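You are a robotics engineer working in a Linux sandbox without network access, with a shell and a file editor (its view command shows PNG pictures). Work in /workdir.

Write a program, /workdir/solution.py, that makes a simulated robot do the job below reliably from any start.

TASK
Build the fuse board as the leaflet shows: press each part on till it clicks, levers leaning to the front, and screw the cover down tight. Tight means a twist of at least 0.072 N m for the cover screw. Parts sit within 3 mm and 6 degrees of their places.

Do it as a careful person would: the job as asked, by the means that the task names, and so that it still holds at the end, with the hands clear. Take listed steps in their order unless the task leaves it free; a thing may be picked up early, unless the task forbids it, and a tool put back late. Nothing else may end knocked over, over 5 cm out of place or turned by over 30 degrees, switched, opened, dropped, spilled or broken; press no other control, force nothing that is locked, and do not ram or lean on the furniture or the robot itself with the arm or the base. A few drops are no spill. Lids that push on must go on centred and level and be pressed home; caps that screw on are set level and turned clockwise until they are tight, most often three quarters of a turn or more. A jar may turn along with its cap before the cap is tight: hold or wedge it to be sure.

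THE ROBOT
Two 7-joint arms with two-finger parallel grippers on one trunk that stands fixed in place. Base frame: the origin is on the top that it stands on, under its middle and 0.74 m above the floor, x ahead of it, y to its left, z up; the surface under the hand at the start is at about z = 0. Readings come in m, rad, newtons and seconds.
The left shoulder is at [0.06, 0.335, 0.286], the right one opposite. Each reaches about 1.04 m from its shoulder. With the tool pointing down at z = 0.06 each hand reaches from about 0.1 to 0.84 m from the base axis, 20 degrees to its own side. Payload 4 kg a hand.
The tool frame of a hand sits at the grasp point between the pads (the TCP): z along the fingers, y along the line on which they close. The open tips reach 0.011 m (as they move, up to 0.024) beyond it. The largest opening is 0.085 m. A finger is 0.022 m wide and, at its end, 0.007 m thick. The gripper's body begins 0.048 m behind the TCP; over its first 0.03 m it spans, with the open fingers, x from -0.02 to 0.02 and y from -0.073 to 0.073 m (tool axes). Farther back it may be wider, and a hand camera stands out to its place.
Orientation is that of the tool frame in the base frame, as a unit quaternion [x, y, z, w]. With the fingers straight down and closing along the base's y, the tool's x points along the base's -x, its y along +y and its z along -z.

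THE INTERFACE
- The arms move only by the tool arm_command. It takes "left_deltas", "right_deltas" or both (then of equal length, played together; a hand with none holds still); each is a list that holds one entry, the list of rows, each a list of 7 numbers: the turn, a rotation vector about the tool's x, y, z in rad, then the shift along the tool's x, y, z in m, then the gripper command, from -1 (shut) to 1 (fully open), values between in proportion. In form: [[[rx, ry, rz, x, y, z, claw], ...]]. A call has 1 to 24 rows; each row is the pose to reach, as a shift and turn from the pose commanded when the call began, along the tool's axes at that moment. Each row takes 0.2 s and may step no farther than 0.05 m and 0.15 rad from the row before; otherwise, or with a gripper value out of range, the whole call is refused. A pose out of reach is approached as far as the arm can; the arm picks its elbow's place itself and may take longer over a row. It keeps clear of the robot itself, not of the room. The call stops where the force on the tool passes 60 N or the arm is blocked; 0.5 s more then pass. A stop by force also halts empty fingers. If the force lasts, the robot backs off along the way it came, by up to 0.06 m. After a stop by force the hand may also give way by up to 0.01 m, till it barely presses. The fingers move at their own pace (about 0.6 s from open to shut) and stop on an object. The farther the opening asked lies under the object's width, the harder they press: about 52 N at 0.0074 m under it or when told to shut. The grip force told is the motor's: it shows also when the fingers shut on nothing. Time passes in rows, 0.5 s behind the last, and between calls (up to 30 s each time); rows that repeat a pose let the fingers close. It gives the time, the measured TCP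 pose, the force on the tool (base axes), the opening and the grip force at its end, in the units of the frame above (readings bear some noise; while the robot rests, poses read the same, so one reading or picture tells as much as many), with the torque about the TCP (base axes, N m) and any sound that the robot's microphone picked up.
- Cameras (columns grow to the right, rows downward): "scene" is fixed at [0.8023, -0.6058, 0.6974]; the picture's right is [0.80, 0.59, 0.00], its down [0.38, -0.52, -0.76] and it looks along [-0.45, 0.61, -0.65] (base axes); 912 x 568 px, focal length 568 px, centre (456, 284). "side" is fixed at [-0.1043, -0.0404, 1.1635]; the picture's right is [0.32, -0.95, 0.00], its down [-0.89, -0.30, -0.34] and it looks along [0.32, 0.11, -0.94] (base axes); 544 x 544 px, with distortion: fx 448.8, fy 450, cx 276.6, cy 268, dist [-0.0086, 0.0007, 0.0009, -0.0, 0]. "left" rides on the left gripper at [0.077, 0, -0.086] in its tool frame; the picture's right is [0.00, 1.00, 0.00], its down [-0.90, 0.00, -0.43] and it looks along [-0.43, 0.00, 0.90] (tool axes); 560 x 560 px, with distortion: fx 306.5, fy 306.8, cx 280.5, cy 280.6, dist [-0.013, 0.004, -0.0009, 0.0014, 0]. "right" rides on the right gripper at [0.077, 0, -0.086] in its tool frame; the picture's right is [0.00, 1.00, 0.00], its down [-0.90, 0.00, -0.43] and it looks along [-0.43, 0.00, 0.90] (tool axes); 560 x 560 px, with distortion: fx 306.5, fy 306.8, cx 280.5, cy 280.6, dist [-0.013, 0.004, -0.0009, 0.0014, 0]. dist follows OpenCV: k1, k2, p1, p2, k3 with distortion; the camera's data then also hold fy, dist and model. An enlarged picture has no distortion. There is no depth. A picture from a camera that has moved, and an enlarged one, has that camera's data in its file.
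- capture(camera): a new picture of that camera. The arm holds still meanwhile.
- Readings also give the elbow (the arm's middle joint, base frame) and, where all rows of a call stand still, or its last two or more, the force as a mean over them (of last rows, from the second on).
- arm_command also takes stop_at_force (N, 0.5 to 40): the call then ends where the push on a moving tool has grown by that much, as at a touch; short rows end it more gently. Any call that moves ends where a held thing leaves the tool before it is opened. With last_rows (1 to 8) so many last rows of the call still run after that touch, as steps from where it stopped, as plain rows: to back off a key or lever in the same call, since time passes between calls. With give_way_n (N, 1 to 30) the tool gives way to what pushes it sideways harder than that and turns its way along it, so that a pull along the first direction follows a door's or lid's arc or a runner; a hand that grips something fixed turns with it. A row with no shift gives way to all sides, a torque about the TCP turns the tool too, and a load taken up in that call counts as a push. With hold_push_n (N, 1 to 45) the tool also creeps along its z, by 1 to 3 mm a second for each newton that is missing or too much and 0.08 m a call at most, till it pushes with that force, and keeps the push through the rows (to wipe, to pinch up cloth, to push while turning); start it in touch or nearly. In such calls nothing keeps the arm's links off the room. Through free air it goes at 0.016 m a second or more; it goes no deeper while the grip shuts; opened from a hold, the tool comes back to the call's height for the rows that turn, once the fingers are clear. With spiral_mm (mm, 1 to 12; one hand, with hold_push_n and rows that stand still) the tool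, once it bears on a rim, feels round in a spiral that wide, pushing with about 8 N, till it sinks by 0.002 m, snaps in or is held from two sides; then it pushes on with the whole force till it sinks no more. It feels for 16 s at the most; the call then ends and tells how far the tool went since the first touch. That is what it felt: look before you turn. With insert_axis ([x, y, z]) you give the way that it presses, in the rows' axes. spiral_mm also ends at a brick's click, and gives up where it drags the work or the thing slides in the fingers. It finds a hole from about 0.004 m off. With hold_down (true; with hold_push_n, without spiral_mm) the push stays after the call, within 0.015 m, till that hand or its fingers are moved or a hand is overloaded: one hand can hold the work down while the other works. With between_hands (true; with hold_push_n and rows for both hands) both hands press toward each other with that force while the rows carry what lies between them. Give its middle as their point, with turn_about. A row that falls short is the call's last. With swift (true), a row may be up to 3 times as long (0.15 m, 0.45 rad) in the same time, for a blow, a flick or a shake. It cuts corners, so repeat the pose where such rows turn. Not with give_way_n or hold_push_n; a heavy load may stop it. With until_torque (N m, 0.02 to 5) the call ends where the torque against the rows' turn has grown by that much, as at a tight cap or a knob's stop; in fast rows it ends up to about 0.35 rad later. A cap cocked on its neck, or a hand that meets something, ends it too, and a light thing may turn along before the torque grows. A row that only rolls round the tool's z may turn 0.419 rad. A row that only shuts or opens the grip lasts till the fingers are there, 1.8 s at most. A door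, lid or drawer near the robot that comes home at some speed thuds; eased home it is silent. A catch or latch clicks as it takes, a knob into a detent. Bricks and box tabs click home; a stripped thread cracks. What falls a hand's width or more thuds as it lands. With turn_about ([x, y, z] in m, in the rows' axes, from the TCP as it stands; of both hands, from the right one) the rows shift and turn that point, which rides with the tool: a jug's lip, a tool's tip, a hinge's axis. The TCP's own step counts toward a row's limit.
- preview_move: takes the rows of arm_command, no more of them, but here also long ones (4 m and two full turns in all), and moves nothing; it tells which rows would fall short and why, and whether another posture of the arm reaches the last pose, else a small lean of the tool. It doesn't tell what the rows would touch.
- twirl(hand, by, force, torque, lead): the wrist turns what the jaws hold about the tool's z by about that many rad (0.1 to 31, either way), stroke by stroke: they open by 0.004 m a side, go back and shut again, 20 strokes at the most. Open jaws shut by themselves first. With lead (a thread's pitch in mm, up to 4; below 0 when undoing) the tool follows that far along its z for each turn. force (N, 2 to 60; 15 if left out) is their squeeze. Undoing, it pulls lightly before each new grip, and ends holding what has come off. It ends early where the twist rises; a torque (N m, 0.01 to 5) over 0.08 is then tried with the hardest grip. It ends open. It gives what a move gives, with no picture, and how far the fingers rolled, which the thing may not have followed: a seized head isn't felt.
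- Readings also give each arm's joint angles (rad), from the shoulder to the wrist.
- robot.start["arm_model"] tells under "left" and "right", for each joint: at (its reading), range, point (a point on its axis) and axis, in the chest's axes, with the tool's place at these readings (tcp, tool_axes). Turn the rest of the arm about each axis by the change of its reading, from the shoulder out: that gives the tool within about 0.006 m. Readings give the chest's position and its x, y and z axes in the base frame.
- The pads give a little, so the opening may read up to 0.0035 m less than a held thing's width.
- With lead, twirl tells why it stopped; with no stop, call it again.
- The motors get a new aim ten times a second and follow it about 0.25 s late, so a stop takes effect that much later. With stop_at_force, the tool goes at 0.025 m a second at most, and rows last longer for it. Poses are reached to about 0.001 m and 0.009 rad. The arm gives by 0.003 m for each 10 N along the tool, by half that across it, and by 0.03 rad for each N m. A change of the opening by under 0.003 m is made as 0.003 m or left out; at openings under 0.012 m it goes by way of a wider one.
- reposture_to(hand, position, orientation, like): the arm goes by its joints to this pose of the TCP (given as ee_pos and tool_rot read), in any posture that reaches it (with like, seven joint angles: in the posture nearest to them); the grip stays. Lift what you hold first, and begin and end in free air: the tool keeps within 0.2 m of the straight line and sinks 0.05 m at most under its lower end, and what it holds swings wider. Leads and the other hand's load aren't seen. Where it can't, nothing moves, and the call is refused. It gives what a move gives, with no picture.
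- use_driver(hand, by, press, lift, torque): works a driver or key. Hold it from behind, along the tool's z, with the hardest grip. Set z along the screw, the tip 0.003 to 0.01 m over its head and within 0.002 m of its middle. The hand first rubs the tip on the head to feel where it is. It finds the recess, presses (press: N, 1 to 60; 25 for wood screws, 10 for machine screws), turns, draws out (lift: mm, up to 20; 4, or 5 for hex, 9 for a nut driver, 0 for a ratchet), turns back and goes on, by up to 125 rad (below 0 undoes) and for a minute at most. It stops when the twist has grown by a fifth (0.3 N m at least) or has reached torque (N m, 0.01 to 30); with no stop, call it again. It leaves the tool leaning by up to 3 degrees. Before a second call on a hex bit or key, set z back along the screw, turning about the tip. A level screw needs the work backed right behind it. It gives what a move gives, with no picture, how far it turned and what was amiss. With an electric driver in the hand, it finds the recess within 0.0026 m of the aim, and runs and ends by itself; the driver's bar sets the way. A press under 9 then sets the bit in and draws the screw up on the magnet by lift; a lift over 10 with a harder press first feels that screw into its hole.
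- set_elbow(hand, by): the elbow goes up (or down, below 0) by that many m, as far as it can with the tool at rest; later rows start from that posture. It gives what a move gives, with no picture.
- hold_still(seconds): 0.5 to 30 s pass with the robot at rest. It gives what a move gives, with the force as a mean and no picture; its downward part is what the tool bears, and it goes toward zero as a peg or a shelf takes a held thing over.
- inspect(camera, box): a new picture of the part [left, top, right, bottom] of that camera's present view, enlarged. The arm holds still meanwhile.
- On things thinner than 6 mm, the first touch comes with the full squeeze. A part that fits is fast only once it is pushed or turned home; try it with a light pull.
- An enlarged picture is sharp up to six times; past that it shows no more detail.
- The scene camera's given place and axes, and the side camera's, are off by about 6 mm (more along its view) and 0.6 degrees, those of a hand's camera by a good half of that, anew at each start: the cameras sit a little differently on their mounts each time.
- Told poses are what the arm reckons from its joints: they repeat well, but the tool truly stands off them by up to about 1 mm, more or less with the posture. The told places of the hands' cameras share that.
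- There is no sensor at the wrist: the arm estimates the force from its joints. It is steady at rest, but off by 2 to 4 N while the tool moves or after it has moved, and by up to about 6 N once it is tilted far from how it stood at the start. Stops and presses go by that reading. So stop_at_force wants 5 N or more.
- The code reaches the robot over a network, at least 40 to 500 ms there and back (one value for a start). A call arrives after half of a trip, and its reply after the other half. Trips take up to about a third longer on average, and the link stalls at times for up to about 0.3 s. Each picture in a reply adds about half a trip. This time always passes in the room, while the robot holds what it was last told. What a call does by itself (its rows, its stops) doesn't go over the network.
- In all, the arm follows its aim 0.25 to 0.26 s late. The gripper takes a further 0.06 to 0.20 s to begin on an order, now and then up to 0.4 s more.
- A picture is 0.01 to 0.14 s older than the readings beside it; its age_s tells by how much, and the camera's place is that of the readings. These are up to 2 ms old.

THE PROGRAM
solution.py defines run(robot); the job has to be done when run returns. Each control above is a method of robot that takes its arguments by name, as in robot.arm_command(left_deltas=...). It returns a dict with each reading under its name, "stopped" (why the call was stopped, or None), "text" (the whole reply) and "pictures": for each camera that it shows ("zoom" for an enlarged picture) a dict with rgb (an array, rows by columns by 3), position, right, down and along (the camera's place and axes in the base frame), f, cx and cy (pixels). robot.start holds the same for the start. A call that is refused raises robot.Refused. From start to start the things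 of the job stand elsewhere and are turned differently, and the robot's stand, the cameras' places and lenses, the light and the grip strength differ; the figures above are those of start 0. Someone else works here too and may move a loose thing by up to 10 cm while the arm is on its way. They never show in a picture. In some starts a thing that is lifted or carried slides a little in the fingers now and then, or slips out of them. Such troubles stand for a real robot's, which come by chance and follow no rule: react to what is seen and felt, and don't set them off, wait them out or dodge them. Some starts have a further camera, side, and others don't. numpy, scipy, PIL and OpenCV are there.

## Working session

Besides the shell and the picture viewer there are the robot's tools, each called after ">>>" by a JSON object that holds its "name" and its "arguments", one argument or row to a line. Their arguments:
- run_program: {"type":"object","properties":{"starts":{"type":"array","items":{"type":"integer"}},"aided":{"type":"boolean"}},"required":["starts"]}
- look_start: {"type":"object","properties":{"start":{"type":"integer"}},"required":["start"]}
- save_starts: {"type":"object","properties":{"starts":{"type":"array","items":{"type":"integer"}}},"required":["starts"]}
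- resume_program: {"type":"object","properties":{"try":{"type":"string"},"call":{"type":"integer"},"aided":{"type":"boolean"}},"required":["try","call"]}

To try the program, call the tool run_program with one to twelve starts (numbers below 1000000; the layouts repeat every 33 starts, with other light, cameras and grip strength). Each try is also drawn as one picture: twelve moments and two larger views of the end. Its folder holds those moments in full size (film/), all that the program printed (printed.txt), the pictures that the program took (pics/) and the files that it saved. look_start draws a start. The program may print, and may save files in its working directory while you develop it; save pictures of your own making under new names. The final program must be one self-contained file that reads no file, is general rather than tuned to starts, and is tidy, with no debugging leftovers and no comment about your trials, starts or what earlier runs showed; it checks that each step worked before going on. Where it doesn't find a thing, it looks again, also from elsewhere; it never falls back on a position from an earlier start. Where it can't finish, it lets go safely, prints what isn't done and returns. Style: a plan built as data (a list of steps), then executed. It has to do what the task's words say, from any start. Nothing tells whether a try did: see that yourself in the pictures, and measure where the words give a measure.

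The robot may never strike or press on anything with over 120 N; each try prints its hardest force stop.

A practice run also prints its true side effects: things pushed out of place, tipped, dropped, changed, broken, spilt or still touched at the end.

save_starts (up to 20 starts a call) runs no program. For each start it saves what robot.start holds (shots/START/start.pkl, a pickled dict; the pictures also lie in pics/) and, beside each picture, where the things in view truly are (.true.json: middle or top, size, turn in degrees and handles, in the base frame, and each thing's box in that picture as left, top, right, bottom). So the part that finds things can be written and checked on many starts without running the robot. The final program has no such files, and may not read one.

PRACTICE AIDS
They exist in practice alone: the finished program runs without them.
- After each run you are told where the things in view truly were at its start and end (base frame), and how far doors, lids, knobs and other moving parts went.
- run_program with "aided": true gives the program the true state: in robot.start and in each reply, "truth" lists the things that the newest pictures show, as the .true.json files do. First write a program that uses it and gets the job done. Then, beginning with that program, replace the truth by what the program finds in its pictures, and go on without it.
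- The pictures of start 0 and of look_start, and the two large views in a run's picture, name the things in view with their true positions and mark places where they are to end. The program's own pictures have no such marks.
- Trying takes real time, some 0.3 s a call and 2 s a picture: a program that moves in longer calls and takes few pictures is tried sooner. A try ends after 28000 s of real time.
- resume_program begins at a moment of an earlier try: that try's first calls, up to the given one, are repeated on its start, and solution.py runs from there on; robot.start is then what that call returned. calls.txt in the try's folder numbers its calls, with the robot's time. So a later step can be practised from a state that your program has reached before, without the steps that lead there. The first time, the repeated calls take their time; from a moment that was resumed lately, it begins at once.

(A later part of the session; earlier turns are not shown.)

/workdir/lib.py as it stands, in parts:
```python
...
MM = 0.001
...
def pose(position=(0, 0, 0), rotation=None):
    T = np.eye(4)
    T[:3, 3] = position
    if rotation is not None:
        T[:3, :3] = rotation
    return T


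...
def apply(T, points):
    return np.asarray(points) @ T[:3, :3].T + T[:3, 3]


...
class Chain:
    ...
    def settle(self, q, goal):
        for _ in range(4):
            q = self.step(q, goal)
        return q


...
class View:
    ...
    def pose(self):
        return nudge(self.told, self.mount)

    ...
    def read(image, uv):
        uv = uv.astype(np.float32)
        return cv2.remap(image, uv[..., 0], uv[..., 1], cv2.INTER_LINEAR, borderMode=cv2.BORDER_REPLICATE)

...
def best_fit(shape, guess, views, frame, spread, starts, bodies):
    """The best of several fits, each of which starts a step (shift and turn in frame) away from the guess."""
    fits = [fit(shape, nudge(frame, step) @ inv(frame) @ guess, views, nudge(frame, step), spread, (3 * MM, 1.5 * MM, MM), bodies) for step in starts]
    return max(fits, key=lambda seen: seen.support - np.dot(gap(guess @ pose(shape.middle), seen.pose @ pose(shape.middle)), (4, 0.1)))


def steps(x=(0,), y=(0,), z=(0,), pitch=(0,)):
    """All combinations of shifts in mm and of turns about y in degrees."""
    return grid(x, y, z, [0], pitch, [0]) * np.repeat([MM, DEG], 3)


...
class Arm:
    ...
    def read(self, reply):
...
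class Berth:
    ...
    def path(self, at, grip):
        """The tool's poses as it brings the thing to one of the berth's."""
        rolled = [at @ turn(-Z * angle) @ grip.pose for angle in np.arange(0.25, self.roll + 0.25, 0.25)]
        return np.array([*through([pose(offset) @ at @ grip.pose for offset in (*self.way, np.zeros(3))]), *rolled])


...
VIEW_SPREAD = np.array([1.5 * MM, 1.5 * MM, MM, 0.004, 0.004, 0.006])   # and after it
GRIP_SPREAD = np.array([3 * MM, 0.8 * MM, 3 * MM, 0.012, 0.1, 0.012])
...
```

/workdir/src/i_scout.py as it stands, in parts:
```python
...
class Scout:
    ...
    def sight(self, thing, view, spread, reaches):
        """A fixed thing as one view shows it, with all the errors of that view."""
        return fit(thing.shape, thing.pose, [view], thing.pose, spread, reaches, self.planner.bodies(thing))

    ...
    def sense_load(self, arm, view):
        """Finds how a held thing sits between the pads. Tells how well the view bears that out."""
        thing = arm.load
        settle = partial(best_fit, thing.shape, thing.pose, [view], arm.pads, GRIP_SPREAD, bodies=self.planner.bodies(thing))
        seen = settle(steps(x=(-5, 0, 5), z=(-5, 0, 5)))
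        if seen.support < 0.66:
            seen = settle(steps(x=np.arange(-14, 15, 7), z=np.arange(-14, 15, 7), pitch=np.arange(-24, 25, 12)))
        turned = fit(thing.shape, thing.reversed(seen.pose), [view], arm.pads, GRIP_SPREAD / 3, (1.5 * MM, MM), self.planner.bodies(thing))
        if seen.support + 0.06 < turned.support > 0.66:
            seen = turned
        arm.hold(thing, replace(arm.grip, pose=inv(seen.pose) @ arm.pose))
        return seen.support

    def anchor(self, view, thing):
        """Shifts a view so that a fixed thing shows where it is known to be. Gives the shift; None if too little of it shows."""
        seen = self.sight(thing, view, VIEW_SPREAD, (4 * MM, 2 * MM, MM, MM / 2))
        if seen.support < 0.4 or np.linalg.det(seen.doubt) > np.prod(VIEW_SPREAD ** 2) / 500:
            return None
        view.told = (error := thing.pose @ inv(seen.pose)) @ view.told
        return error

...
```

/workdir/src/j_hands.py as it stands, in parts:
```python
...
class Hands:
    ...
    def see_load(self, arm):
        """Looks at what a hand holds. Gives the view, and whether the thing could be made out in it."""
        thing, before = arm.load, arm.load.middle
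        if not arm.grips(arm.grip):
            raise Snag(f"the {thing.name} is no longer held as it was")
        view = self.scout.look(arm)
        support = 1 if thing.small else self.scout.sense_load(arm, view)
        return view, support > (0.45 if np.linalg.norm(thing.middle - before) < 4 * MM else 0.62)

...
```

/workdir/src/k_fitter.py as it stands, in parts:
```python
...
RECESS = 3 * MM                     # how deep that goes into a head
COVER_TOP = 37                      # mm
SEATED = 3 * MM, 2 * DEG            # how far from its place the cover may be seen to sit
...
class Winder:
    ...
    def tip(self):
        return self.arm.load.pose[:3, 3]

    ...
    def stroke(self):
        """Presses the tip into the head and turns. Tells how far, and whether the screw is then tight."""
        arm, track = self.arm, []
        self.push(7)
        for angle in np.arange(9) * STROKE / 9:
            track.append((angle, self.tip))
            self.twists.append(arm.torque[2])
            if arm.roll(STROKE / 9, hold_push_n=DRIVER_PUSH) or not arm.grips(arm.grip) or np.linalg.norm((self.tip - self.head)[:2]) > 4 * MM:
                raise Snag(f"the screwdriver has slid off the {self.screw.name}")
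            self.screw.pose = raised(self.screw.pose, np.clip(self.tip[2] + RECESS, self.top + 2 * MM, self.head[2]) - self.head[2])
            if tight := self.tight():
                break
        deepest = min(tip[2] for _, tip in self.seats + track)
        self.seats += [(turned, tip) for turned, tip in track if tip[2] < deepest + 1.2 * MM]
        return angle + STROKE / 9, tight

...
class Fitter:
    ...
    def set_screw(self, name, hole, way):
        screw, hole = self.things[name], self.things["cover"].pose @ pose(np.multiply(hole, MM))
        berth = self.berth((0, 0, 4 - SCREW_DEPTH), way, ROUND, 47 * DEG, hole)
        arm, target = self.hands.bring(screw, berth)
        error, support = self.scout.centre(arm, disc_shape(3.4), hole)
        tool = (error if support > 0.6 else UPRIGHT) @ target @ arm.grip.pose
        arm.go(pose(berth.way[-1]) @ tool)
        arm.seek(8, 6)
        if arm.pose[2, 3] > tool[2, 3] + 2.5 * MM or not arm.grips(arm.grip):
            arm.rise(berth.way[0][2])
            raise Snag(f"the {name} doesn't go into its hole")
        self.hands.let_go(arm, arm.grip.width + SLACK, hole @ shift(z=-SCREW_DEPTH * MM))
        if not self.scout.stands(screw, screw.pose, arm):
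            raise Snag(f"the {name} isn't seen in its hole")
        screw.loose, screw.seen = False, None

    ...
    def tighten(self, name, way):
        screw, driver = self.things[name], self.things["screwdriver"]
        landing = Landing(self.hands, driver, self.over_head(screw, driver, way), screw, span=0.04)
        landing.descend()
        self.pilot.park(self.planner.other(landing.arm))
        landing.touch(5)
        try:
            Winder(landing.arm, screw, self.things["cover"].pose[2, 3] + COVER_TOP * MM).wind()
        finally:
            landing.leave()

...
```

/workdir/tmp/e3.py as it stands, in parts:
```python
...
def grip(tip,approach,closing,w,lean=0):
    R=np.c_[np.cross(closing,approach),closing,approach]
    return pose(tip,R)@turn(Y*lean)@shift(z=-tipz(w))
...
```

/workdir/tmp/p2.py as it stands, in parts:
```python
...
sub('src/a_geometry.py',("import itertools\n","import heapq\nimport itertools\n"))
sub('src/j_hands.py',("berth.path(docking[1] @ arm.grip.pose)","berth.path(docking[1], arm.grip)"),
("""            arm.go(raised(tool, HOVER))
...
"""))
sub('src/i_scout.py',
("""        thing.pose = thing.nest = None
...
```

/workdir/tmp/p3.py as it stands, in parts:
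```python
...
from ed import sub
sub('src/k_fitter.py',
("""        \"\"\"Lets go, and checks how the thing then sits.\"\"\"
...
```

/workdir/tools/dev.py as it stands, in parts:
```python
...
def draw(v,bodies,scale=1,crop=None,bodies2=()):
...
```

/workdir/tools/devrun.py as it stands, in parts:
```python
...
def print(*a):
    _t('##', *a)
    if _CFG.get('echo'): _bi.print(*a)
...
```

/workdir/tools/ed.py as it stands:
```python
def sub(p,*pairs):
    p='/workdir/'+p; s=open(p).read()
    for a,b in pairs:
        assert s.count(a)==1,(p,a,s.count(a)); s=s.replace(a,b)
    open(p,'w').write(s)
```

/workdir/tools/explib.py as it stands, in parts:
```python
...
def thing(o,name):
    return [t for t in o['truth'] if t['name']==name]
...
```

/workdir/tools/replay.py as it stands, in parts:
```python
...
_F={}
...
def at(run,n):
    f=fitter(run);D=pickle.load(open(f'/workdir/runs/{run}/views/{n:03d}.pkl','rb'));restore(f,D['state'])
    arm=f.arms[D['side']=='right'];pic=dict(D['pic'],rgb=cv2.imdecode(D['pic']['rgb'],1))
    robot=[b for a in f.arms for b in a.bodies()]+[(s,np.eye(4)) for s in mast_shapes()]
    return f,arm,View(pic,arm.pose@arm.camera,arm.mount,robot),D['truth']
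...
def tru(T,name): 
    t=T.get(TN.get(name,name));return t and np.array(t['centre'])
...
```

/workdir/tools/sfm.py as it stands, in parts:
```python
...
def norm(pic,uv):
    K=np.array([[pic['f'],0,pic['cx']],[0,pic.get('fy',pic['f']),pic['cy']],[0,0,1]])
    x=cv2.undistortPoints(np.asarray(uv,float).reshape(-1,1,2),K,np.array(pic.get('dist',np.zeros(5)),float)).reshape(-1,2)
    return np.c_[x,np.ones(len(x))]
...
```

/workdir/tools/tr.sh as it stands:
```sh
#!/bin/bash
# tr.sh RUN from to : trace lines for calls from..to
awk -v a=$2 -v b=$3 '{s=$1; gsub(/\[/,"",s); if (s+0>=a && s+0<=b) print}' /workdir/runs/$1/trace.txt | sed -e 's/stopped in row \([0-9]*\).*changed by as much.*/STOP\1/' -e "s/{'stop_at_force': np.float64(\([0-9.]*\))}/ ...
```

```bash
cd /workdir && cat > tmp/d9.py <<'E'
import sys; sys.path.insert(0,'/workdir/tools')
from replay import *
run=sys.argv[1]; name=sys.argv[2]; ims=[]
for n in map(int,sys.argv[3:]):
    f,a,v,T=at(run,n); s=f.things[name]; d=f.things['screwdriver']
    im0=draw(v,[(s.shape,s.pose),(d.shape,d.pose)],1)
    e=f.scout.anchor(v,s); seen=f.scout.sight(s,v,VIEW_SPREAD,(MM,MM/2)); print(n,None if e is None else (apply(e,s.middle)-s.middle)*1000,seen.support,s.middle*1000,[t['centre'] for k,t in T.items() if 'screw' in k])
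    ims.append(np.vstack([cv2.resize(x,(460,460)) for x in (im0,draw(v,[(s.shape,s.pose),(d.shape,d.pose)],1))]))
cv2.imwrite('tmp/o.png',np.hstack(ims))
E
python tmp/d9.py 046_start22 "right screw" 190 191 200 201
```

```text
190 [ 0.72 -3.    0.21] 0.6746404708113497 [463.17 -18.06  73.22] [[0.462, -0.016, 0.074], [0.458, -0.015, 0.194]]
191 [ 1.4  -1.16  0.22] 0.6166853565553635 [463.17 -18.06  73.22] [[0.462, -0.016, 0.074], [0.458, -0.015, 0.194]]
200 [-0.33 -0.52 -0.01] 0.553438053740797 [463.17 -18.06  73.22] [[0.708, -0.016, 0.069], [0.459, -0.015, 0.193]]
201 [ 1.06 -1.6   0.27] 0.5714111164533926 [463.17 -18.06  73.22] [[0.708, -0.016, 0.069], [0.459, -0.015, 0.193]]
```

View /workdir/tmp/o.png

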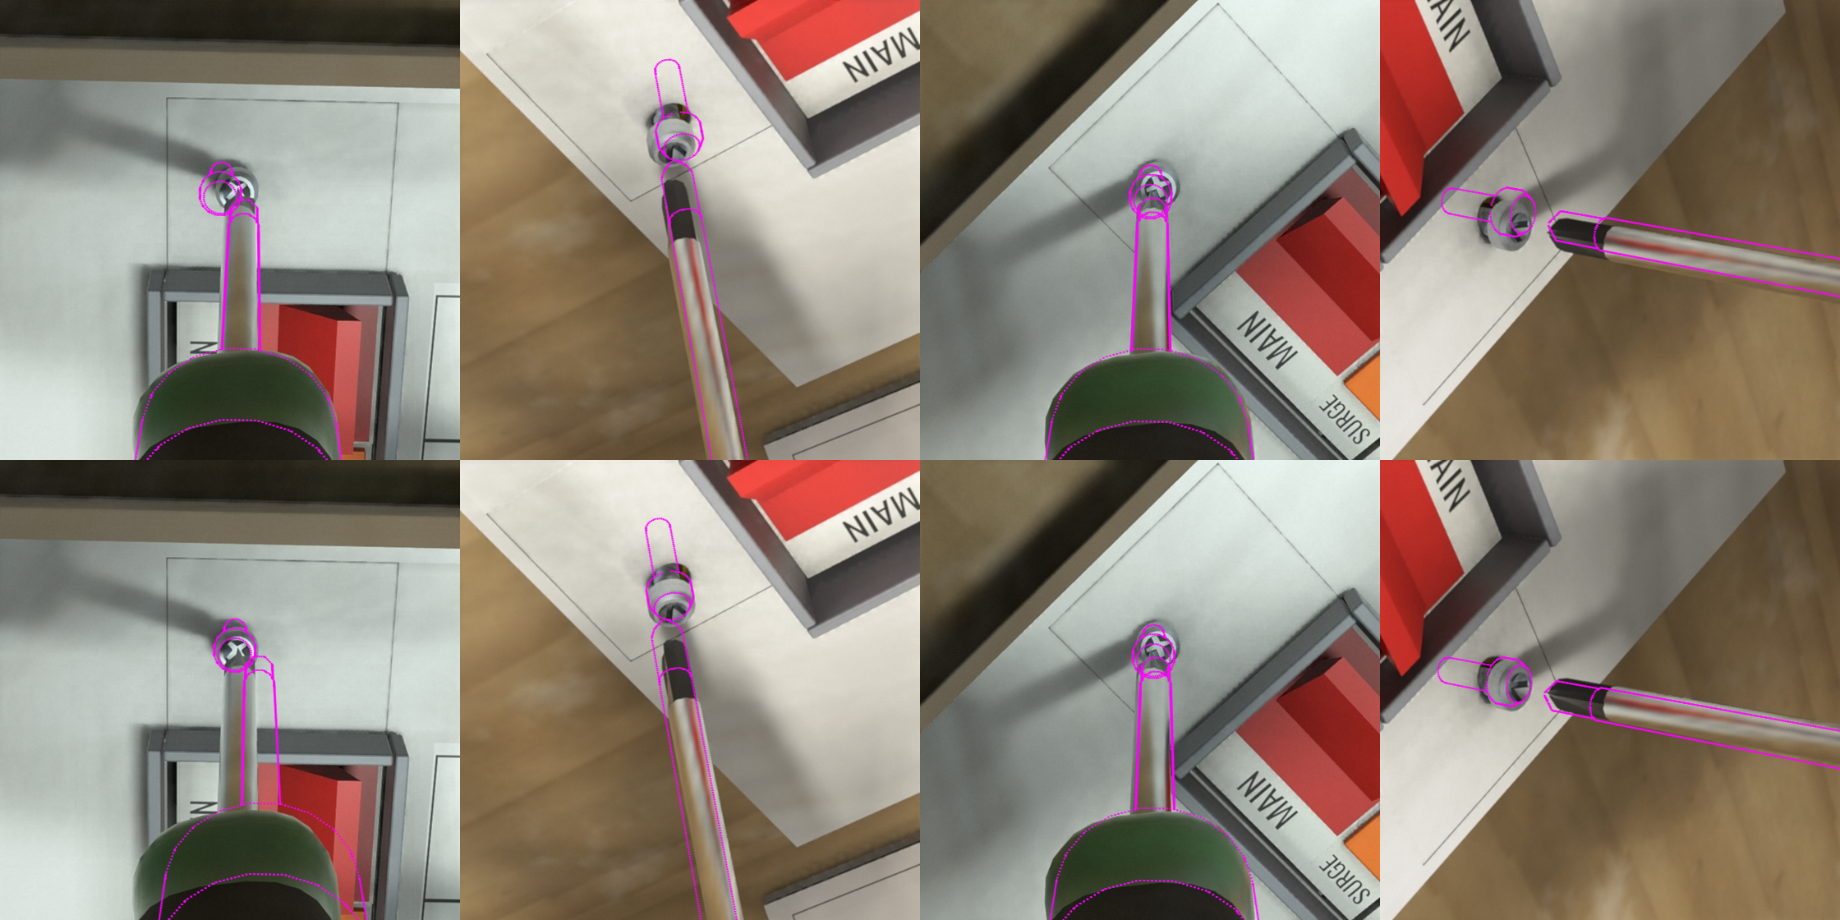

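```bash
cd /workdir && python - <<'E'
import sys; sys.path.insert(0,'tools')
from ed import sub
sub('src/k_fitter.py',
('np.linalg.norm((self.tip - self.head)[:2]) > 4 * MM','np.linalg.norm(self.tip[:2] - self.start[:2, 3]) > 4.5 * MM'),
('self.things[name], self.things["cover"].pose @ pose(np.multiply(hole, MM))','self.things[name], self.box.pose @ pose(np.multiply(hole, MM))'),
('COVER_TOP = 37                      # mm','COVER_TOP = 77                      # mm over the bench'),
('self.things["cover"].pose[2, 3] + COVER_TOP * MM','COVER_TOP * MM'))
E
grep -n "COVER_TOP" src/*.py; W=200 tools/tr.sh 046_start5 235 330 | grep -v "mv [0-9]* \[" | cut -c1-170 | head -70
```

```text
src/k_fitter.py:11:COVER_TOP = 77                      # mm over the bench
src/k_fitter.py:248:            Winder(landing.arm, screw, COVER_TOP * MM).wind()
src/z_plan.py:28:    plan += [(f"set the {name} in its hole", Fitter.set_screw, dict(name=name, hole=(x, 0, COVER_TOP), way=[(0, 0, 40), (0, 0, 12)]))
[235 459s] approach 0.2s ('right', 45, 0.3, 0)
[236 459s] look right 44
[236 459s] find 0.4s surge module:0.64@[390.8 -265.3 37.2]
[238 464s] r mv 16 saf9 [389.2 -259.3 74.2] F [-0.4 -0.8 0.9] op 60.0 g 0.1
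[241 467s] look right 45
[241 467s] in hand 0.2s surge module support 0.75 [0.5 0.6 0. ] [0.5 0. 0. ]
[243 471s] look right 46
[243 471s] in hand 3.3s surge module support 0.65 [0.5 0.6 -0.1] [0.3 -0. -0.3]
[245 480s] helper ('left', array([0.4, -0.6, -0.7]))
[246 480s] look right 47
[246 480s] in hand 0.2s surge module support 0.67 [0.3 0.6 0.3] [0.3 -0.1 -0.3]
[247 480s] look left 48
[247 480s] gauge 0.74 [-4.2 1.8 92.1] [-0.1 0.1 -0.2] anch [-0.5 0.3 0.3] [-0.1 0.2 0.4] true [-4.2 1.4 91.9]
[253 489s] r mv 16 saf9 [305.2 41.8 112.2] F [1.1 0.5 -1.8] op 44.8 g 67.1
[254 490s] r mv 2 saf9 [304.8 37.2 107.6] F [-0.3 0.3 -1.6] op 44.8 g 67.8
[255 491s] r mv 4 saf9 [305.3 37. 93. ] F [0.4 0.3 -0.2] op 44.8 g 67.3
[256 491s] look right 49
[256 491s] in hand 3.0s surge module support 0.70 [-14.9 0.4 -11.3] [0.4 -0.8 0.1]
[257 491s] look left 50
[257 491s] gauge 0.35 [-1.5 -1.6 -2. ] [-0.2 14.8 0.3] anch [0.2 -0.1 -0.1] [-0. 0.2 0.2] true [-0.2 0.4 10.8]
[258 497s] ## the surge module has slid in the fingers
[264 506s] look right 51
[264 506s] in hand 3.2s surge module support 0.64 [-0.7 0.6 1.6] [0.5 -0.1 -0. ]
[266 516s] helper ('left', array([0.6, -0.6, -0.5]))
[267 516s] look right 52
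[267 516s] in hand 3.1s surge module support 0.65 [-0.5 0.6 1.1] [0.4 0.1 -0.1]
[268 516s] look left 53
[268 516s] gauge 0.64 [-5.9 1.7 104.7] [0.6 -14.6 -0.4] anch [-0.1 0.3 0.7] [0. -0.4 0.2] true [-16.2 1.4 102.8]
[270 525s] r mv 16 saf9 [304.4 42.3 111.4] F [-1.2 -1.6 -0.9] op 44.8 g 67.5
[271 526s] r mv 2 saf9 [305. 38.1 107. ] F [1. 2.4 -2.4] op 44.8 g 67.5
[272 527s] r mv 4 saf9 [304.7 38.3 94.5] F [1.3 0. -1.2] op 44.8 g 67.2
[273 527s] look right 54
[273 527s] in hand 3.1s surge module support 0.65 [-18.1 0.3 -6.3] [0.1 4.9 -0. ]
[274 527s] look left 55
[274 527s] gauge 0.39 [-6.4 -0.7 0.9] [0.4 19.7 0.1] anch [0.3 -0. -0.4] [0.1 -0.6 0.2] true [-1.2 -0.6 10.8]
[275 533s] ## the surge module has slid in the fingers
[282 546s] look right 56
[282 546s] in hand 2.9s surge module support 0.78 [-0.8 0.5 2.1] [0.4 -0.1 0. ]
[284 554s] r mv 14 saf9 [459.6 15.9 79.2] F [-1. -1.1 -1.6] op 44.8 g 67.1
[285 557s] r mv 9 saf5 [460.6 16.1 73.9] F [-0.6 0.7 -0.6] op 44.8 g 67.7 STOP9
[288 559s] look right 57
[288 559s] find 0.3s surge module:0.65@[465.3 19.3 37.2]
[292 570s] approach 0.2s ('left', 45, 0.3, 0)
[293 570s] look left 58
[293 570s] find 0.4s surge module:0.75@[465.5 18.5 37.2]
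[295 575s] l mv 16 saf9 [460.1 15.4 74.3] F [-0.6 0. -1.6] op 60.0 g 0.0
[298 579s] look left 59
[298 579s] in hand 0.2s surge module support 0.81 [-0.1 -0.1 -0.4] [-0.2 -0.2 0.1]
[301 585s] look left 60
[301 585s] in hand 0.2s surge module support 0.81 [-0.1 -0.1 -0.3] [-0.2 -0.3 0.1]
[301 585s] route 1.5s NONE
[301 585s] route 1.4s NONE
[303 594s] helper ('right', array([-0.3, -0.6, -0.8]))
[304 594s] look left 61
[304 594s] in hand 0.2s surge module support 0.79 [-0.1 -0.1 -0.4] [-0.2 -0.3 0.1]
[305 594s] look right 62
[305 594s] gauge 0.71 [-4.9 -0.1 91.8] [-0.2 -0.1 -0.2] anch [0. 0.4 -0.1] [0. 0.6 0.3] true [-5.2 0.4 91.9]
[309 601s] l mv 16 saf9 [305.2 42.1 113. ] F [0.6 0.4 -2.1] op 44.8 g 67.6
[310 602s] l mv 2 saf9 [306. 37. 109.5] F [0.7 0.9 -2.2] op 44.8 g 67.3
[311 604s] l mv 4 saf9 [305.5 37.7 94.3] F [1.3 0.5 -2.2] op 44.8 g 67.6
[312 604s] look left 63
[312 604s] in hand 0.2s surge module support 0.73 [-0.6 -0.1 0.2] [-0.3 -0.7 0.1]
[313 604s] look right 64
[313 604s] gauge 0.71 [-0.4 0. 10.9] [0.1 -0. 0.6] anch [-0. 0.3 0.1] [0. 0.4 0.3] true [-1.2 0.4 10.8]
[316 606s] look left 65
[316 606s] in hand 0.2s surge module support 0.71 [-0.6 -0.1 0.2] [-0.3 -0.6 0.1]
[317 606s] look right 66
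[317 606s] gauge 0.72 [-0.4 0. 11.4] [0.1 0.1 -0.2] anch [-0. -0. 0.1] [-0. 0.4 0.3] true [-0.2 0.4 10.8]
[318 610s] l mv 11 saf7 [305.9 37.4 88.7] F [1.2 0. -0.9] op 44.8 g 68.0 STOP8
[326 617s] ## STEP 5 press on the earth leakage trip
```

```bash
cd /workdir && cat > tmp/d10.py <<'E'
import sys; sys.path.insert(0,'/workdir/tools')
from replay import *
import replay,re
out=[]
for run in sys.argv[2:]:
    L=open(f'/workdir/runs/{run}/trace.txt').read().split('\n'); cnt={}
    for i,l in enumerate(L):
        if ' in hand ' in l and ' look ' in L[i-1] and float(l.split('in hand ')[1].split('s')[0])>1.2:
            n=int(L[i-1].split()[-1]); f,a,v,T=at(run,n); t=a.load; cnt[t.name]=cnt.get(t.name,0)+1
            if cnt[t.name]>(2 if t.name=='screwdriver' else 6): continue
            bodies=f.planner.bodies(t); tr=tru(T,t.name)
            r=best_fit(t.shape,t.pose,[v],a.pads,GRIP_SPREAD,steps(x=(-5,0,5),z=(-5,0,5)),bodies)
            q=best_fit(t.shape,t.pose,[v],a.pads,GRIP_SPREAD,steps(x=np.arange(-14,15,7),z=np.arange(-14,15,7),pitch=np.arange(-24,25,12)),bodies)
            e=lambda P: np.linalg.norm(apply(P,t.shape.middle)-tr)*1000
            print(run,n,t.name,a.grip.width,'prior err %.1f | local %.2f err %.1f | wide %.2f err %.1f'%(e(t.pose),r.support,e(r.pose),q.support,e(q.pose)),flush=True)
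            out.append((run,n,t.name,r,q,tr))
    replay._F.clear()
pickle.dump(out,open(sys.argv[1],'wb'))
E
(python tmp/d10.py tmp/ih_a.pkl 042_start0 042_start1 042_start16 042_start2 043_start10 043_start13 043_start14 043_start16 043_start22 > tmp/a.txt & python tmp/d10.py tmp/ih_b.pkl 043_start4 043_start6 046_start12 046_start22 046_start3 046_start5 046_start7 046_start8 046_start9 > tmp/b.txt; wait); cat tmp/a.txt tmp/b.txt
```

```text
042_start0 145 busbar 10 prior err 0.8 | local 0.66 err 0.8 | wide 0.66 err 0.8
042_start1 67 earth leakage trip 45 prior err 0.4 | local 0.66 err 0.5 | wide 0.66 err 0.8
042_start1 68 earth leakage trip 45 prior err 1.3 | local 0.66 err 1.6 | wide 0.67 err 2.4
042_start16 193 screwdriver 33 prior err 4.2 | local 0.62 err 5.4 | wide 0.62 err 5.4
042_start2 67 earth leakage trip 45 prior err 0.4 | local 0.65 err 3.1 | wide 0.61 err 1.4
042_start2 138 busbar 10 prior err 1.0 | local 0.65 err 1.0 | wide 0.65 err 0.8
042_start2 139 busbar 10 prior err 0.8 | local 0.66 err 0.7 | wide 0.66 err 0.7
042_start2 188 screwdriver 33 prior err 4.7 | local 0.65 err 4.7 | wide 0.65 err 4.7
042_start2 191 screwdriver 33 prior err 4.4 | local 0.66 err 4.1 | wide 0.66 err 4.1
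043_start10 149 busbar 10 prior err 0.6 | local 0.60 err 0.8 | wide 0.59 err 0.3
043_start10 150 busbar 10 prior err 1.1 | local 0.58 err 1.1 | wide 0.58 err 1.1
043_start10 152 busbar 10 prior err 1.2 | local 0.64 err 2.4 | wide 0.64 err 2.4
043_start10 154 busbar 10 prior err 0.9 | local 0.65 err 2.6 | wide 0.65 err 2.6
043_start10 156 busbar 10 prior err 1.2 | local 0.65 err 2.8 | wide 0.65 err 2.8
043_start10 185 screwdriver 33 prior err 2.9 | local 0.65 err 4.5 | wide 0.65 err 4.5
043_start10 198 screwdriver 33 prior err 4.3 | local 0.61 err 4.7 | wide 0.60 err 4.5
043_start14 18 green bar 9 prior err 1.8 | local 0.63 err 1.1 | wide 0.63 err 1.1
043_start14 19 green bar 9 prior err 0.6 | local 0.63 err 0.7 | wide 0.63 err 0.7
043_start14 69 earth leakage trip 45 prior err 0.5 | local 0.65 err 0.8 | wide 0.65 err 0.4
043_start14 70 earth leakage trip 45 prior err 0.7 | local 0.66 err 0.6 | wide 0.66 err 1.1
043_start14 71 earth leakage trip 45 prior err 1.1 | local 0.66 err 1.0 | wide 0.66 err 0.5
043_start14 73 earth leakage trip 45 prior err 0.5 | local 0.63 err 0.7 | wide 0.63 err 0.7
043_start14 75 earth leakage trip 45 prior err 0.4 | local 0.63 err 0.6 | wide 0.63 err 0.6
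043_start14 81 purple breaker 45 prior err 0.6 | local 0.61 err 0.5 | wide 0.61 err 0.5
043_start14 82 purple breaker 45 prior err 0.5 | local 0.61 err 0.6 | wide 0.61 err 0.6
043_start14 88 purple breaker 45 prior err 0.6 | local 0.66 err 0.8 | wide 0.67 err 1.1
043_start14 190 screwdriver 26 prior err 4.2 | local 0.62 err 3.9 | wide 0.62 err 4.0
043_start16 147 busbar 10 prior err 1.0 | local 0.65 err 1.1 | wide 0.66 err 1.1
043_start16 148 busbar 10 prior err 1.2 | local 0.65 err 1.2 | wide 0.65 err 1.2
043_start16 188 screwdriver 26 prior err 4.8 | local 0.63 err 4.3 | wide 0.63 err 4.3
043_start16 191 screwdriver 26 prior err 5.2 | local 0.66 err 12.0 | wide 0.69 err 6.4
043_start22 72 earth leakage trip 45 prior err 1.9 | local 0.64 err 2.3 | wide 0.64 err 2.3
043_start22 73 earth leakage trip 45 prior err 2.3 | local 0.65 err 2.3 | wide 0.65 err 2.3
043_start22 75 earth leakage trip 45 prior err 1.9 | local 0.59 err 1.5 | wide 0.59 err 1.5
043_start22 144 busbar 10 prior err 1.2 | local 0.64 err 0.6 | wide 0.64 err 2.2
043_start22 145 busbar 10 prior err 1.6 | local 0.59 err 1.7 | wide 0.60 err 1.2
043_start22 146 busbar 10 prior err 1.7 | local 0.59 err 1.3 | wide 0.59 err 1.9
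043_start22 148 busbar 10 prior err 1.4 | local 0.62 err 1.7 | wide 0.62 err 1.7
043_start22 150 busbar 10 prior err 1.2 | local 0.62 err 1.7 | wide 0.61 err 1.2
043_start4 31 blue bar 25 prior err 1.1 | local 0.63 err 0.9 | wide 0.68 err 2.8
043_start4 78 earth leakage trip 45 prior err 1.2 | local 0.54 err 1.2 | wide 0.53 err 0.6
043_start4 79 earth leakage trip 45 prior err 0.7 | local 0.64 err 2.0 | wide 0.64 err 1.4
043_start4 83 earth leakage trip 45 prior err 0.6 | local 0.63 err 0.6 | wide 0.63 err 0.1
043_start4 84 earth leakage trip 45 prior err 1.0 | local 0.61 err 1.6 | wide 0.61 err 1.8
043_start4 101 blue breaker 45 prior err 0.3 | local 0.65 err 0.6 | wide 0.65 err 0.6
043_start4 144 green breaker 45 prior err 0.8 | local 0.65 err 1.2 | wide 0.65 err 0.8
043_start4 165 busbar 10 prior err 1.7 | local 0.54 err 0.5 | wide 0.54 err 0.5
043_start4 166 busbar 10 prior err 0.4 | local 0.57 err 0.8 | wide 0.57 err 0.8
043_start4 167 busbar 10 prior err 0.8 | local 0.57 err 0.4 | wide 0.57 err 0.7
043_start4 168 busbar 10 prior err 1.3 | local 0.59 err 1.3 | wide 0.59 err 1.3
043_start4 169 busbar 10 prior err 0.5 | local 0.56 err 0.8 | wide 0.56 err 0.8
043_start4 170 busbar 10 prior err 0.9 | local 0.57 err 0.8 | wide 0.53 err 0.8
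043_start4 196 screwdriver 26 prior err 4.2 | local 0.64 err 1.6 | wide 0.62 err 2.1
043_start4 197 screwdriver 26 prior err 1.3 | local 0.58 err 3.2 | wide 0.58 err 3.2
043_start6 18 green bar 9 prior err 0.7 | local 0.62 err 0.5 | wide 0.62 err 0.5
043_start6 19 green bar 9 prior err 0.5 | local 0.61 err 0.6 | wide 0.61 err 0.6
043_start6 153 busbar 10 prior err 1.1 | local 0.59 err 1.4 | wide 0.59 err 1.4
043_start6 154 busbar 10 prior err 3.1 | local 0.59 err 1.0 | wide 0.60 err 1.1
043_start6 155 busbar 10 prior err 1.1 | local 0.56 err 1.2 | wide 0.56 err 1.2
043_start6 157 busbar 10 prior err 0.9 | local 0.60 err 0.2 | wide 0.60 err 0.2
043_start6 159 busbar 10 prior err 0.7 | local 0.60 err 1.2 | wide 0.60 err 1.2
046_start22 28 green bar 9 prior err 0.4 | local 0.65 err 1.0 | wide 0.65 err 1.0
046_start22 39 blue bar 9 prior err 1.9 | local 0.61 err 1.5 | wide 0.63 err 2.2
046_start22 40 blue bar 9 prior err 2.2 | local 0.64 err 1.7 | wide 0.64 err 1.7
046_start22 72 earth leakage trip 45 prior err 1.8 | local 0.62 err 2.2 | wide 0.62 err 2.5
046_start22 73 earth leakage trip 45 prior err 2.5 | local 0.64 err 2.0 | wide 0.63 err 1.6
046_start22 75 earth leakage trip 45 prior err 1.7 | local 0.59 err 2.0 | wide 0.58 err 1.5
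046_start22 133 busbar 10 prior err 1.6 | local 0.59 err 2.5 | wide 0.59 err 2.5
046_start22 134 busbar 10 prior err 2.5 | local 0.58 err 2.3 | wide 0.58 err 2.3
046_start22 136 busbar 10 prior err 1.1 | local 0.61 err 0.8 | wide 0.61 err 0.8
046_start22 167 screwdriver 26 prior err 3.7 | local 0.53 err 4.2 | wide 0.53 err 4.8
046_start22 173 screwdriver 33 prior err 4.0 | local 0.64 err 3.8 | wide 0.64 err 3.8
046_start3 140 busbar 10 prior err 0.7 | local 0.57 err 1.4 | wide 0.57 err 1.4
046_start3 141 busbar 10 prior err 1.4 | local 0.56 err 1.1 | wide 0.56 err 1.1
046_start3 147 busbar 10 prior err 0.9 | local 0.66 err 1.3 | wide 0.66 err 1.3
046_start3 178 screwdriver 26 prior err 3.4 | local 0.65 err 2.5 | wide 0.65 err 2.8
046_start3 200 screwdriver 33 prior err 5.2 | local 0.65 err 4.9 | wide 0.65 err 4.9
046_start5 17 green bar 9 prior err 0.7 | local 0.65 err 1.1 | wide 0.65 err 1.1
046_start5 24 blue bar 9 prior err 0.5 | local 0.66 err 1.1 | wide 0.65 err 0.6
046_start5 25 blue bar 9 prior err 1.6 | local 0.65 err 0.7 | wide 0.64 err 1.2
046_start5 46 surge module 45 prior err 1.2 | local 0.65 err 1.0 | wide 0.65 err 1.3
046_start5 49 surge module 45 prior err 0.9 | local 0.62 err 1.6 | wide 0.70 err 16.0
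046_start5 51 surge module 45 prior err 15.5 | local 0.50 err 16.0 | wide 0.64 err 1.5
046_start5 52 surge module 45 prior err 1.5 | local 0.65 err 1.0 | wide 0.65 err 1.0
046_start5 54 surge module 45 prior err 0.3 | local 0.60 err 1.1 | wide 0.65 err 13.5
046_start5 56 surge module 45 prior err 13.9 | local 0.41 err 16.1 | wide 0.78 err 2.1
046_start5 68 earth leakage trip 45 prior err 1.7 | local 0.64 err 1.2 | wide 0.64 err 1.2
046_start5 73 earth leakage trip 45 prior err 0.7 | local 0.65 err 0.6 | wide 0.64 err 0.4
046_start5 74 earth leakage trip 45 prior err 0.4 | local 0.64 err 0.8 | wide 0.64 err 1.3
046_start5 76 earth leakage trip 45 prior err 1.1 | local 0.64 err 1.2 | wide 0.63 err 0.8
046_start5 78 earth leakage trip 45 prior err 1.4 | local 0.64 err 1.3 | wide 0.63 err 1.6
046_start5 90 blue breaker 45 prior err 1.2 | local 0.65 err 0.8 | wide 0.65 err 1.3
046_start5 109 yellow breaker 45 prior err 1.0 | local 0.65 err 0.8 | wide 0.65 err 0.9
046_start5 110 yellow breaker 45 prior err 0.9 | local 0.65 err 1.0 | wide 0.65 err 1.0
046_start5 112 yellow breaker 45 prior err 1.2 | local 0.61 err 1.1 | wide 0.76 err 20.8
046_start5 114 yellow breaker 45 prior err 19.8 | local 0.26 err 11.6 | wide 0.51 err 2.1
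046_start5 154 busbar 10 prior err 1.3 | local 0.62 err 1.1 | wide 0.61 err 0.4
046_start5 155 busbar 10 prior err 0.6 | local 0.57 err 0.6 | wide 0.59 err 0.5
046_start5 156 busbar 10 prior err 0.5 | local 0.59 err 0.5 | wide 0.59 err 0.7
046_start5 158 busbar 10 prior err 1.2 | local 0.57 err 1.1 | wide 0.53 err 1.2
046_start5 187 screwdriver 26 prior err 6.2 | local 0.65 err 5.9 | wide 0.65 err 5.9
046_start5 189 screwdriver 33 prior err 3.8 | local 0.66 err 3.9 | wide 0.65 err 9.5
046_start7 42 blue bar 9 prior err 0.6 | local 0.65 err 0.9 | wide 0.65 err 0.9
046_start7 43 blue bar 9 prior err 0.9 | local 0.65 err 0.9 | wide 0.65 err 0.9
046_start7 71 earth leakage trip 45 prior err 1.2 | local 0.65 err 2.1 | wide 0.65 err 1.2
046_start7 75 earth leakage trip 45 prior err 0.8 | local 0.66 err 1.1 | wide 0.66 err 1.1
046_start7 93 purple breaker 45 prior err 0.6 | local 0.64 err 0.4 | wide 0.64 err 0.4
046_start7 116 yellow breaker 45 prior err 0.7 | local 0.65 err 0.7 | wide 0.65 err 0.7
046_start7 141 busbar 10 prior err 1.5 | local 0.56 err 0.9 | wide 0.56 err 0.9
046_start7 142 busbar 10 prior err 3.2 | local 0.52 err 2.0 | wide 0.53 err 2.3
046_start7 145 busbar 10 prior err 1.1 | local 0.63 err 0.9 | wide 0.63 err 0.9
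046_start7 146 busbar 10 prior err 1.0 | local 0.59 err 0.5 | wide 0.61 err 1.6
046_start7 147 busbar 10 prior err 1.6 | local 0.62 err 1.7 | wide 0.62 err 2.0
046_start7 149 busbar 10 prior err 0.3 | local 0.60 err 1.6 | wide 0.60 err 1.6
046_start7 184 screwdriver 33 prior err 2.9 | local 0.61 err 3.7 | wide 0.61 err 3.7
046_start7 185 screwdriver 33 prior err 2.6 | local 0.63 err 2.5 | wide 0.63 err 2.5
046_start9 57 surge module 45 prior err 1.1 | local 0.66 err 0.4 | wide 0.65 err 0.9
046_start9 59 surge module 45 prior err 0.6 | local 0.65 err 0.3 | wide 0.65 err 0.3
046_start9 66 earth leakage trip 45 prior err 0.1 | local 0.62 err 0.6 | wide 0.61 err 0.9
046_start9 124 purple breaker 45 prior err 355.2 | local 0.66 err 355.3 | wide 0.65 err 355.0
```

```bash
cd /workdir && python - <<'E'
import sys; sys.path.insert(0,'tools')
from ed import sub
sub('src/i_scout.py',
('''        if seen.support < 0.66:
            seen = settle(steps(x=np.arange(-14, 15, 7), z=np.arange(-14, 15, 7), pitch=np.arange(-24, 25, 12)))
''','''        if seen.support < 0.58:
            slid = settle(steps(x=np.arange(-14, 15, 7), z=np.arange(-14, 15, 7), pitch=np.arange(-24, 25, 12)))
            seen = slid if slid.support > seen.support + 0.1 else seen
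'''))
sub('src/j_hands.py',('np.linalg.norm(thing.middle - before) < 4 * MM else 0.62','np.linalg.norm(thing.middle - before) < 6 * MM else 0.58'))
E
W=200 tools/tr.sh 046_start12 203 222 | cut -c1-170 | head -40; echo; grep -n "met something" runs/046_start5/trace.txt;  W=200 tools/tr.sh 046_start5 525 566 | cut -c1-170 | head -70
```

```text
[203 472s] r mv 11 [529.7 -231.4 376.1] F [-0.5 -1.5 -1.1] op 16.0 g 0.0 q [-0.1 0.1 -0.4 1.6 0.1 1. 0.2]
[204 474s] r mv 8 [622.5 -448.1 536.8] F [-0.9 -1.3 -2.3] op 16.0 g 0.0 q [-0.4 0.3 -0.2 1. 0.1 1.3 -0.1]
[205 478s] l mv 11 [610.3 167.7 356.6] F [-0.5 1.5 0.1] op 59.6 g 0.1 q [-0. 0.6 -0.5 1. 0.2 1.4 0.7]
[206 481s] l mv 11 [427.1 -45.1 209.4] F [-0.6 1.8 1.3] op 59.6 g 0.1 q [0.4 0.9 -0.8 1. 0.4 1.6 1.5]
[207 484s] l mv 11 [160.1 -108.7 93. ] F [0.3 1.9 1.5] op 59.6 g 0.2 q [0.8 1.3 -1. 1. 0.5 1.8 2.2]
[208 486s] l mv 2 [134.4 -106.1 84.1] F [1.3 2.3 1.5] op 59.6 g 0.0
[208 486s] approach 0.5s ('left', 45, 0.81, 45)
[209 486s] look left 44
[209 486s] find 0.4s isolator:0.65@[112.7 -80.9 17.8]
[210 488s] l mv 1 [134.5 -105.8 85.1] F [1.6 2.2 1.3] op 59.6 g 0.1
[211 493s] l mv 16 saf9 [135.3 -106.8 27.4] F [0.6 1.2 2.1] op 59.6 g 0.0 STOP16
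[212 494s] l mv 3 [135.4 -106.8 84.9] F [-0.2 1.3 0.5] op 59.6 g 0.1
[212 494s] ## the hand met something over the isolator
[213 496s] l mv 2 [135.2 -106.7 84.3] F [-0.1 1.2 0.3] op 59.6 g 0.1
[214 498s] r mv 2 [622.4 -448.5 536.6] F [-1.3 -1. -2. ] op 16.0 g 0.0
[215 503s] l mv 14 [128.4 -99.9 146.3] F [0.6 1.3 1.3] op 59.6 g 0.0 q [1. 1.1 -0.7 1. 0.2 1.9 1.1]
[216 506s] l mv 11 [132.2 -104. 147.4] F [-0.1 2.4 1.2] op 59.6 g 0.1 q [1.1 1.1 -0.3 1. -0.1 1.8 -0.1]
[217 508s] l mv 7 [135.2 -106.6 85.2] F [0.3 2. 1.6] op 59.6 g 0.1 q [1.1 1.1 -0.2 1. -0.1 1.7 -0.4]
[217 508s] approach 0.5s ('left', 45, 0.81, 45)
[218 508s] look left 45
[218 508s] find 0.6s isolator:0.74@[112.9 -80.4 17.8]
[219 511s] l mv 1 [135. -105.5 85.1] F [0.5 2.2 1.2] op 59.6 g 0.0
[220 515s] l mv 16 saf9 [135.3 -105.5 24.8] F [1.4 0.9 2.2] op 59.6 g 0.1
[221 518s] l mv 2 [135.5 -106.3 24.5] F [1.7 1.6 1.4] op 44.8 g 54.7
[222 520s] l mv 5 [135.4 -105.5 84.9] F [0. 2. -0.4] op 44.8 g 54.4

741:[557 1020s] ##   the hand met something over the yellow breaker
[525 949s] r mv 2 saf9 [305.3 142.6 109.5] F [1. 0.4 -0.6] op 45.1 g 66.9
[526 951s] r mv 4 saf9 [304.6 142.7 95.1] F [1.9 -0.4 0.6] op 45.1 g 67.3
[527 951s] look right 112
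[527 951s] in hand 4.3s yellow breaker support 0.76 [-14.8 1.2 -14.4] [0.5 -4.1 -0.7]
[528 951s] look left 113
[528 951s] gauge 0.32 [16.4 1.5 -4. ] [1. -2.8 -1.1] anch [0. -0.4 0. ] [-0.1 -0. 0.2] true [-0.2 -0.5 10. ]
[529 958s] r mv 6 [304.4 142.2 176.7] F [-0.9 1.1 -2.6] op 45.1 g 67.7
[529 958s] ## the yellow breaker has slid in the fingers
[530 959s] l mv 2 [397.5 194.7 193.9] F [0.1 0.7 0.6] op 84.8 g 0.1
[531 960s] r mv 2 [304.5 142.2 176.3] F [-0.9 1. -2.6] op 45.1 g 67.3
[532 963s] l mv 11 [588.5 409.8 484.1] F [-0.7 0.1 -1.5] op 84.8 g 0.0 q [0.2 0.3 0.6 1.1 -0.1 1.4 -0.1]
[533 964s] l mv 3 [622. 448.7 534.9] F [-1.4 -0.4 -1. ] op 84.8 g 0.1
[534 968s] r mv 15 [438.2 27. 221.5] F [1.2 -0.3 -1.6] op 45.1 g 66.9 q [0.3 0.9 -0.8 1.1 0.3 1.6 -1. ]
[535 970s] r mv 5 [448.5 18.3 150.4] F [0.4 1.9 -1.8] op 45.1 g 67.5
[536 970s] look right 114
[536 970s] in hand 4.6s yellow breaker support 0.51 [0.1 0.8 2. ] [-0.2 1.3 -0.8]
[537 975s] r mv 2 [448.8 18.7 150.5] F [0. 0.7 -2. ] op 45.1 g 67.4
[538 980s] r mv 14 [472. -28.5 204.7] F [-2. 1. -0.7] op 45.1 g 67.0 q [0.2 0.9 -1. 1.1 0.7 1.7 0.3]
[539 982s] r mv 11 [495.4 -76.6 203. ] F [-1.2 1.1 -1.4] op 44.8 g 67.4 q [-0.1 1. -1.4 1.4 1. 1.6 1.6]
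[540 984s] r mv 6 [500.3 -85.4 142.8] F [-0.8 -1. -1.8] op 44.8 g 67.1
[541 989s] r mv 24 saf6 [499.6 -84.4 74.2] F [-0.1 -1.1 0. ] op 44.8 g 67.6 STOP19
[542 990s] r mv 2 [499.6 -84.4 74.1] F [0.2 -1. -0.2] op 85.1 g 0.1
[543 991s] r mv 4 [500.2 -85. 134.6] F [-1.8 -0.3 -1.3] op 85.1 g 0.1
[544 994s] r mv 11 [422.2 -120.7 169.5] F [-0.2 -1. -1.3] op 85.1 g 0.0 q [-0. 0.8 -1.1 1.6 0.8 1.4 0.5]
[545 997s] r mv 11 [431.7 -116. 274. ] F [0.5 -0.9 0.6] op 85.1 g 0.1 q [-0.2 0.4 -1.1 1.7 0.4 1.1 -0.4]
[546 997s] look right 115
[546 997s] find 0.6s yellow breaker:0.54@[516.3 -83.2 8.8]
[546 997s] ## the yellow breaker can't be made out in the hand
[547 999s] l mv 2 [622. 448.3 534.6] F [-1.6 -0.2 -1.3] op 84.8 g 0.0
[548 1000s] r mv 2 [431.6 -116.3 273.7] F [0.5 -0.8 0.3] op 85.1 g 0.1
[549 1003s] r mv 11 [608. -420.6 514.2] F [-0.2 1. -0.8] op 85.1 g 0.1 q [-0.7 0.3 -0.9 1.1 0.4 1.3 -0.2]
[550 1004s] r mv 2 [622.2 -447.4 535.6] F [1. -1.3 0.8] op 85.1 g 0.0
[551 1007s] r reposture_to 0 [623.6 -447.4 536.5] F [0.9 0.1 0.5] op 85.1 g 0.0 q [-0.2 0.3 -0. 1. -0. 1.3 0. ]
[552 1011s] l mv 11 [549.3 102.3 260.4] F [0.4 1.4 -1.4] op 64.8 g 0.1 q [0.6 0.4 0.2 1.5 -0.1 1. 0.5]
[553 1013s] l mv 8 [500.2 -118.8 84.5] F [0.9 0.3 -1.4] op 64.8 g 0.0 q [0.8 1. -0. 1.1 0. 1.1 0.7]
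[553 1013s] approach 0.3s ('left', 50, 2.5, 0)
[554 1013s] look left 116
[554 1013s] find 0.6s yellow breaker:0.35@[517.6 -83.6 8.8]
[555 1015s] l mv 1 [503.8 -118.7 86.2] F [0.8 0. -1.5] op 64.8 g 0.1
[556 1018s] l mv 16 saf9 [503.9 -119.4 35. ] F [-0.8 0.4 1. ] op 64.8 g 0.3 STOP16
[557 1020s] l mv 3 [501.8 -119.2 84.6] F [-0.2 -0.1 -0.8] op 64.8 g 0.1
[557 1020s] ## the hand met something over the yellow breaker
[558 1021s] l mv 2 [502.5 -120. 84.6] F [-0.3 -0.4 -0.7] op 64.8 g 0.1
[559 1022s] r mv 2 [623.6 -447.6 536.2] F [0.9 0. 0.6] op 85.1 g 0.1
[560 1026s] l mv 11 [502.1 -119.1 84.4] F [1. 1.3 0.2] op 64.8 g 0.0 q [0.9 1. 0.3 1.1 -0.2 1.1 -0.5]
[561 1029s] l mv 11 [503.2 -119.1 84.2] F [1.5 1.2 -0.1] op 64.8 g 0.0 q [1. 1. 0.6 1.1 -0.5 1.2 -1.7]
[562 1030s] l mv 4 [503.5 -119.2 85.5] F [0.8 -0.2 -0.8] op 64.8 g 0.1
[562 1030s] approach 0.3s ('left', 50, 2.5, 0)
[563 1030s] look left 117
[563 1030s] find 0.5s yellow breaker:0.83@[493.4 -73.8 8.8]
[563 1030s] ## the yellow breaker is not as it was
[564 1032s] l mv 2 [503.4 -119.3 85.6] F [0.9 0. -0.8] op 64.8 g 0.1
[565 1032s] r mv 2 [623.6 -447.6 536.2] F [0.9 0.2 0.7] op 85.1 g 0.0
[566 1036s] l mv 11 [499.9 -115.4 86.3] F [0.2 -0.7 -1.6] op 64.8 g 0.0 q [0.9 1. 0.4 1.1 -0.3 1.1 -0.8]
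```

```bash
cd /workdir && python tmp/d5.py "yellow breaker" 046_start5:115 046_start5:116 046_start5:117 | cut -c1-220
```

```text
046_start5 115 known None true [517. -85.  27.] dict_keys(['name', 'centre', 'size', 'yaw', 'tilt', 'foot_top_z'])
   1 [514.5 -85.    8.8] -> [516.37 -83.21   8.8 ] -178 0.54 vac True True {np.str_('white'): 0.99, np.str_('yellow'): 0.99}
   1 [579.5 -47.5   8.8] -> [578.11 -49.25   8.8 ] 26 0.27 vac False False {np.str_('white'): 0.93, np.str_('yellow'): 0.99}
   1 [562.  -37.5   8.8] -> [562.   -37.11   8.8 ] 66 0.30 vac False False {np.str_('white'): 0.9, np.str_('yellow'): 0.96}
   2 [514.5 -82.5   8.8] -> [516.1  -82.93   8.8 ] 2 0.36 vac True True {np.str_('white'): 0.97, np.str_('yellow'): 0.47}
   2 [514.5 -65.    8.8] -> [514.75 -68.41   8.8 ] 13 0.30 vac True True {np.str_('white'): 0.86, np.str_('yellow'): 0.99}
   3 [582.  -67.5  41. ] -> [581.57 -69.89  41.  ] 95 0.36 vac True True {np.str_('white'): 0.74, np.str_('yellow'): 1.0}
   4 [587. -65.  41.] -> [588.02 -64.51  41.  ] -77 0.29 vac True True {np.str_('white'): 0.96, np.str_('yellow'): 0.97}
046_start5 116 known (array([516.34, -83.29,   8.8 ]), -178, (np.float64(0.54), 1)) true [517. -85.  27.] dict_keys(['name', 'centre', 'size', 'yaw', 'tilt', 'foot_top_z'])
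   1 [516.34 -83.29   8.8 ] -> [517.65 -83.61   8.8 ] -178 0.31 vac True True {np.str_('white'): 0.99}
   1 [518.84 -83.29   8.8 ] -> [517.66 -83.62   8.8 ] -178 0.32 vac True True {np.str_('white'): 0.99}
   2 [518.84 -80.79   8.8 ] -> [517.4  -80.83   8.8 ] 2 0.30 vac True True {np.str_('white'): 0.96}
046_start5 117 known (array([517.69, -83.6 ,   8.8 ]), -178, (np.float64(0.36), 1)) true [493. -73.   9.] dict_keys(['name', 'centre', 'size', 'yaw', 'tilt', 'foot_top_z'])
   1 [492.69 -73.6    8.8 ] -> [493.42 -73.76   8.8 ] -151 0.84 vac True True {np.str_('white'): 0.96, np.str_('yellow'): 1.0}
   4 [555.19 -58.6   41.  ] -> [554.41 -59.22  41.  ] -105 0.28 vac True True {np.str_('white'): 0.92, np.str_('yellow'): 0.84}
```

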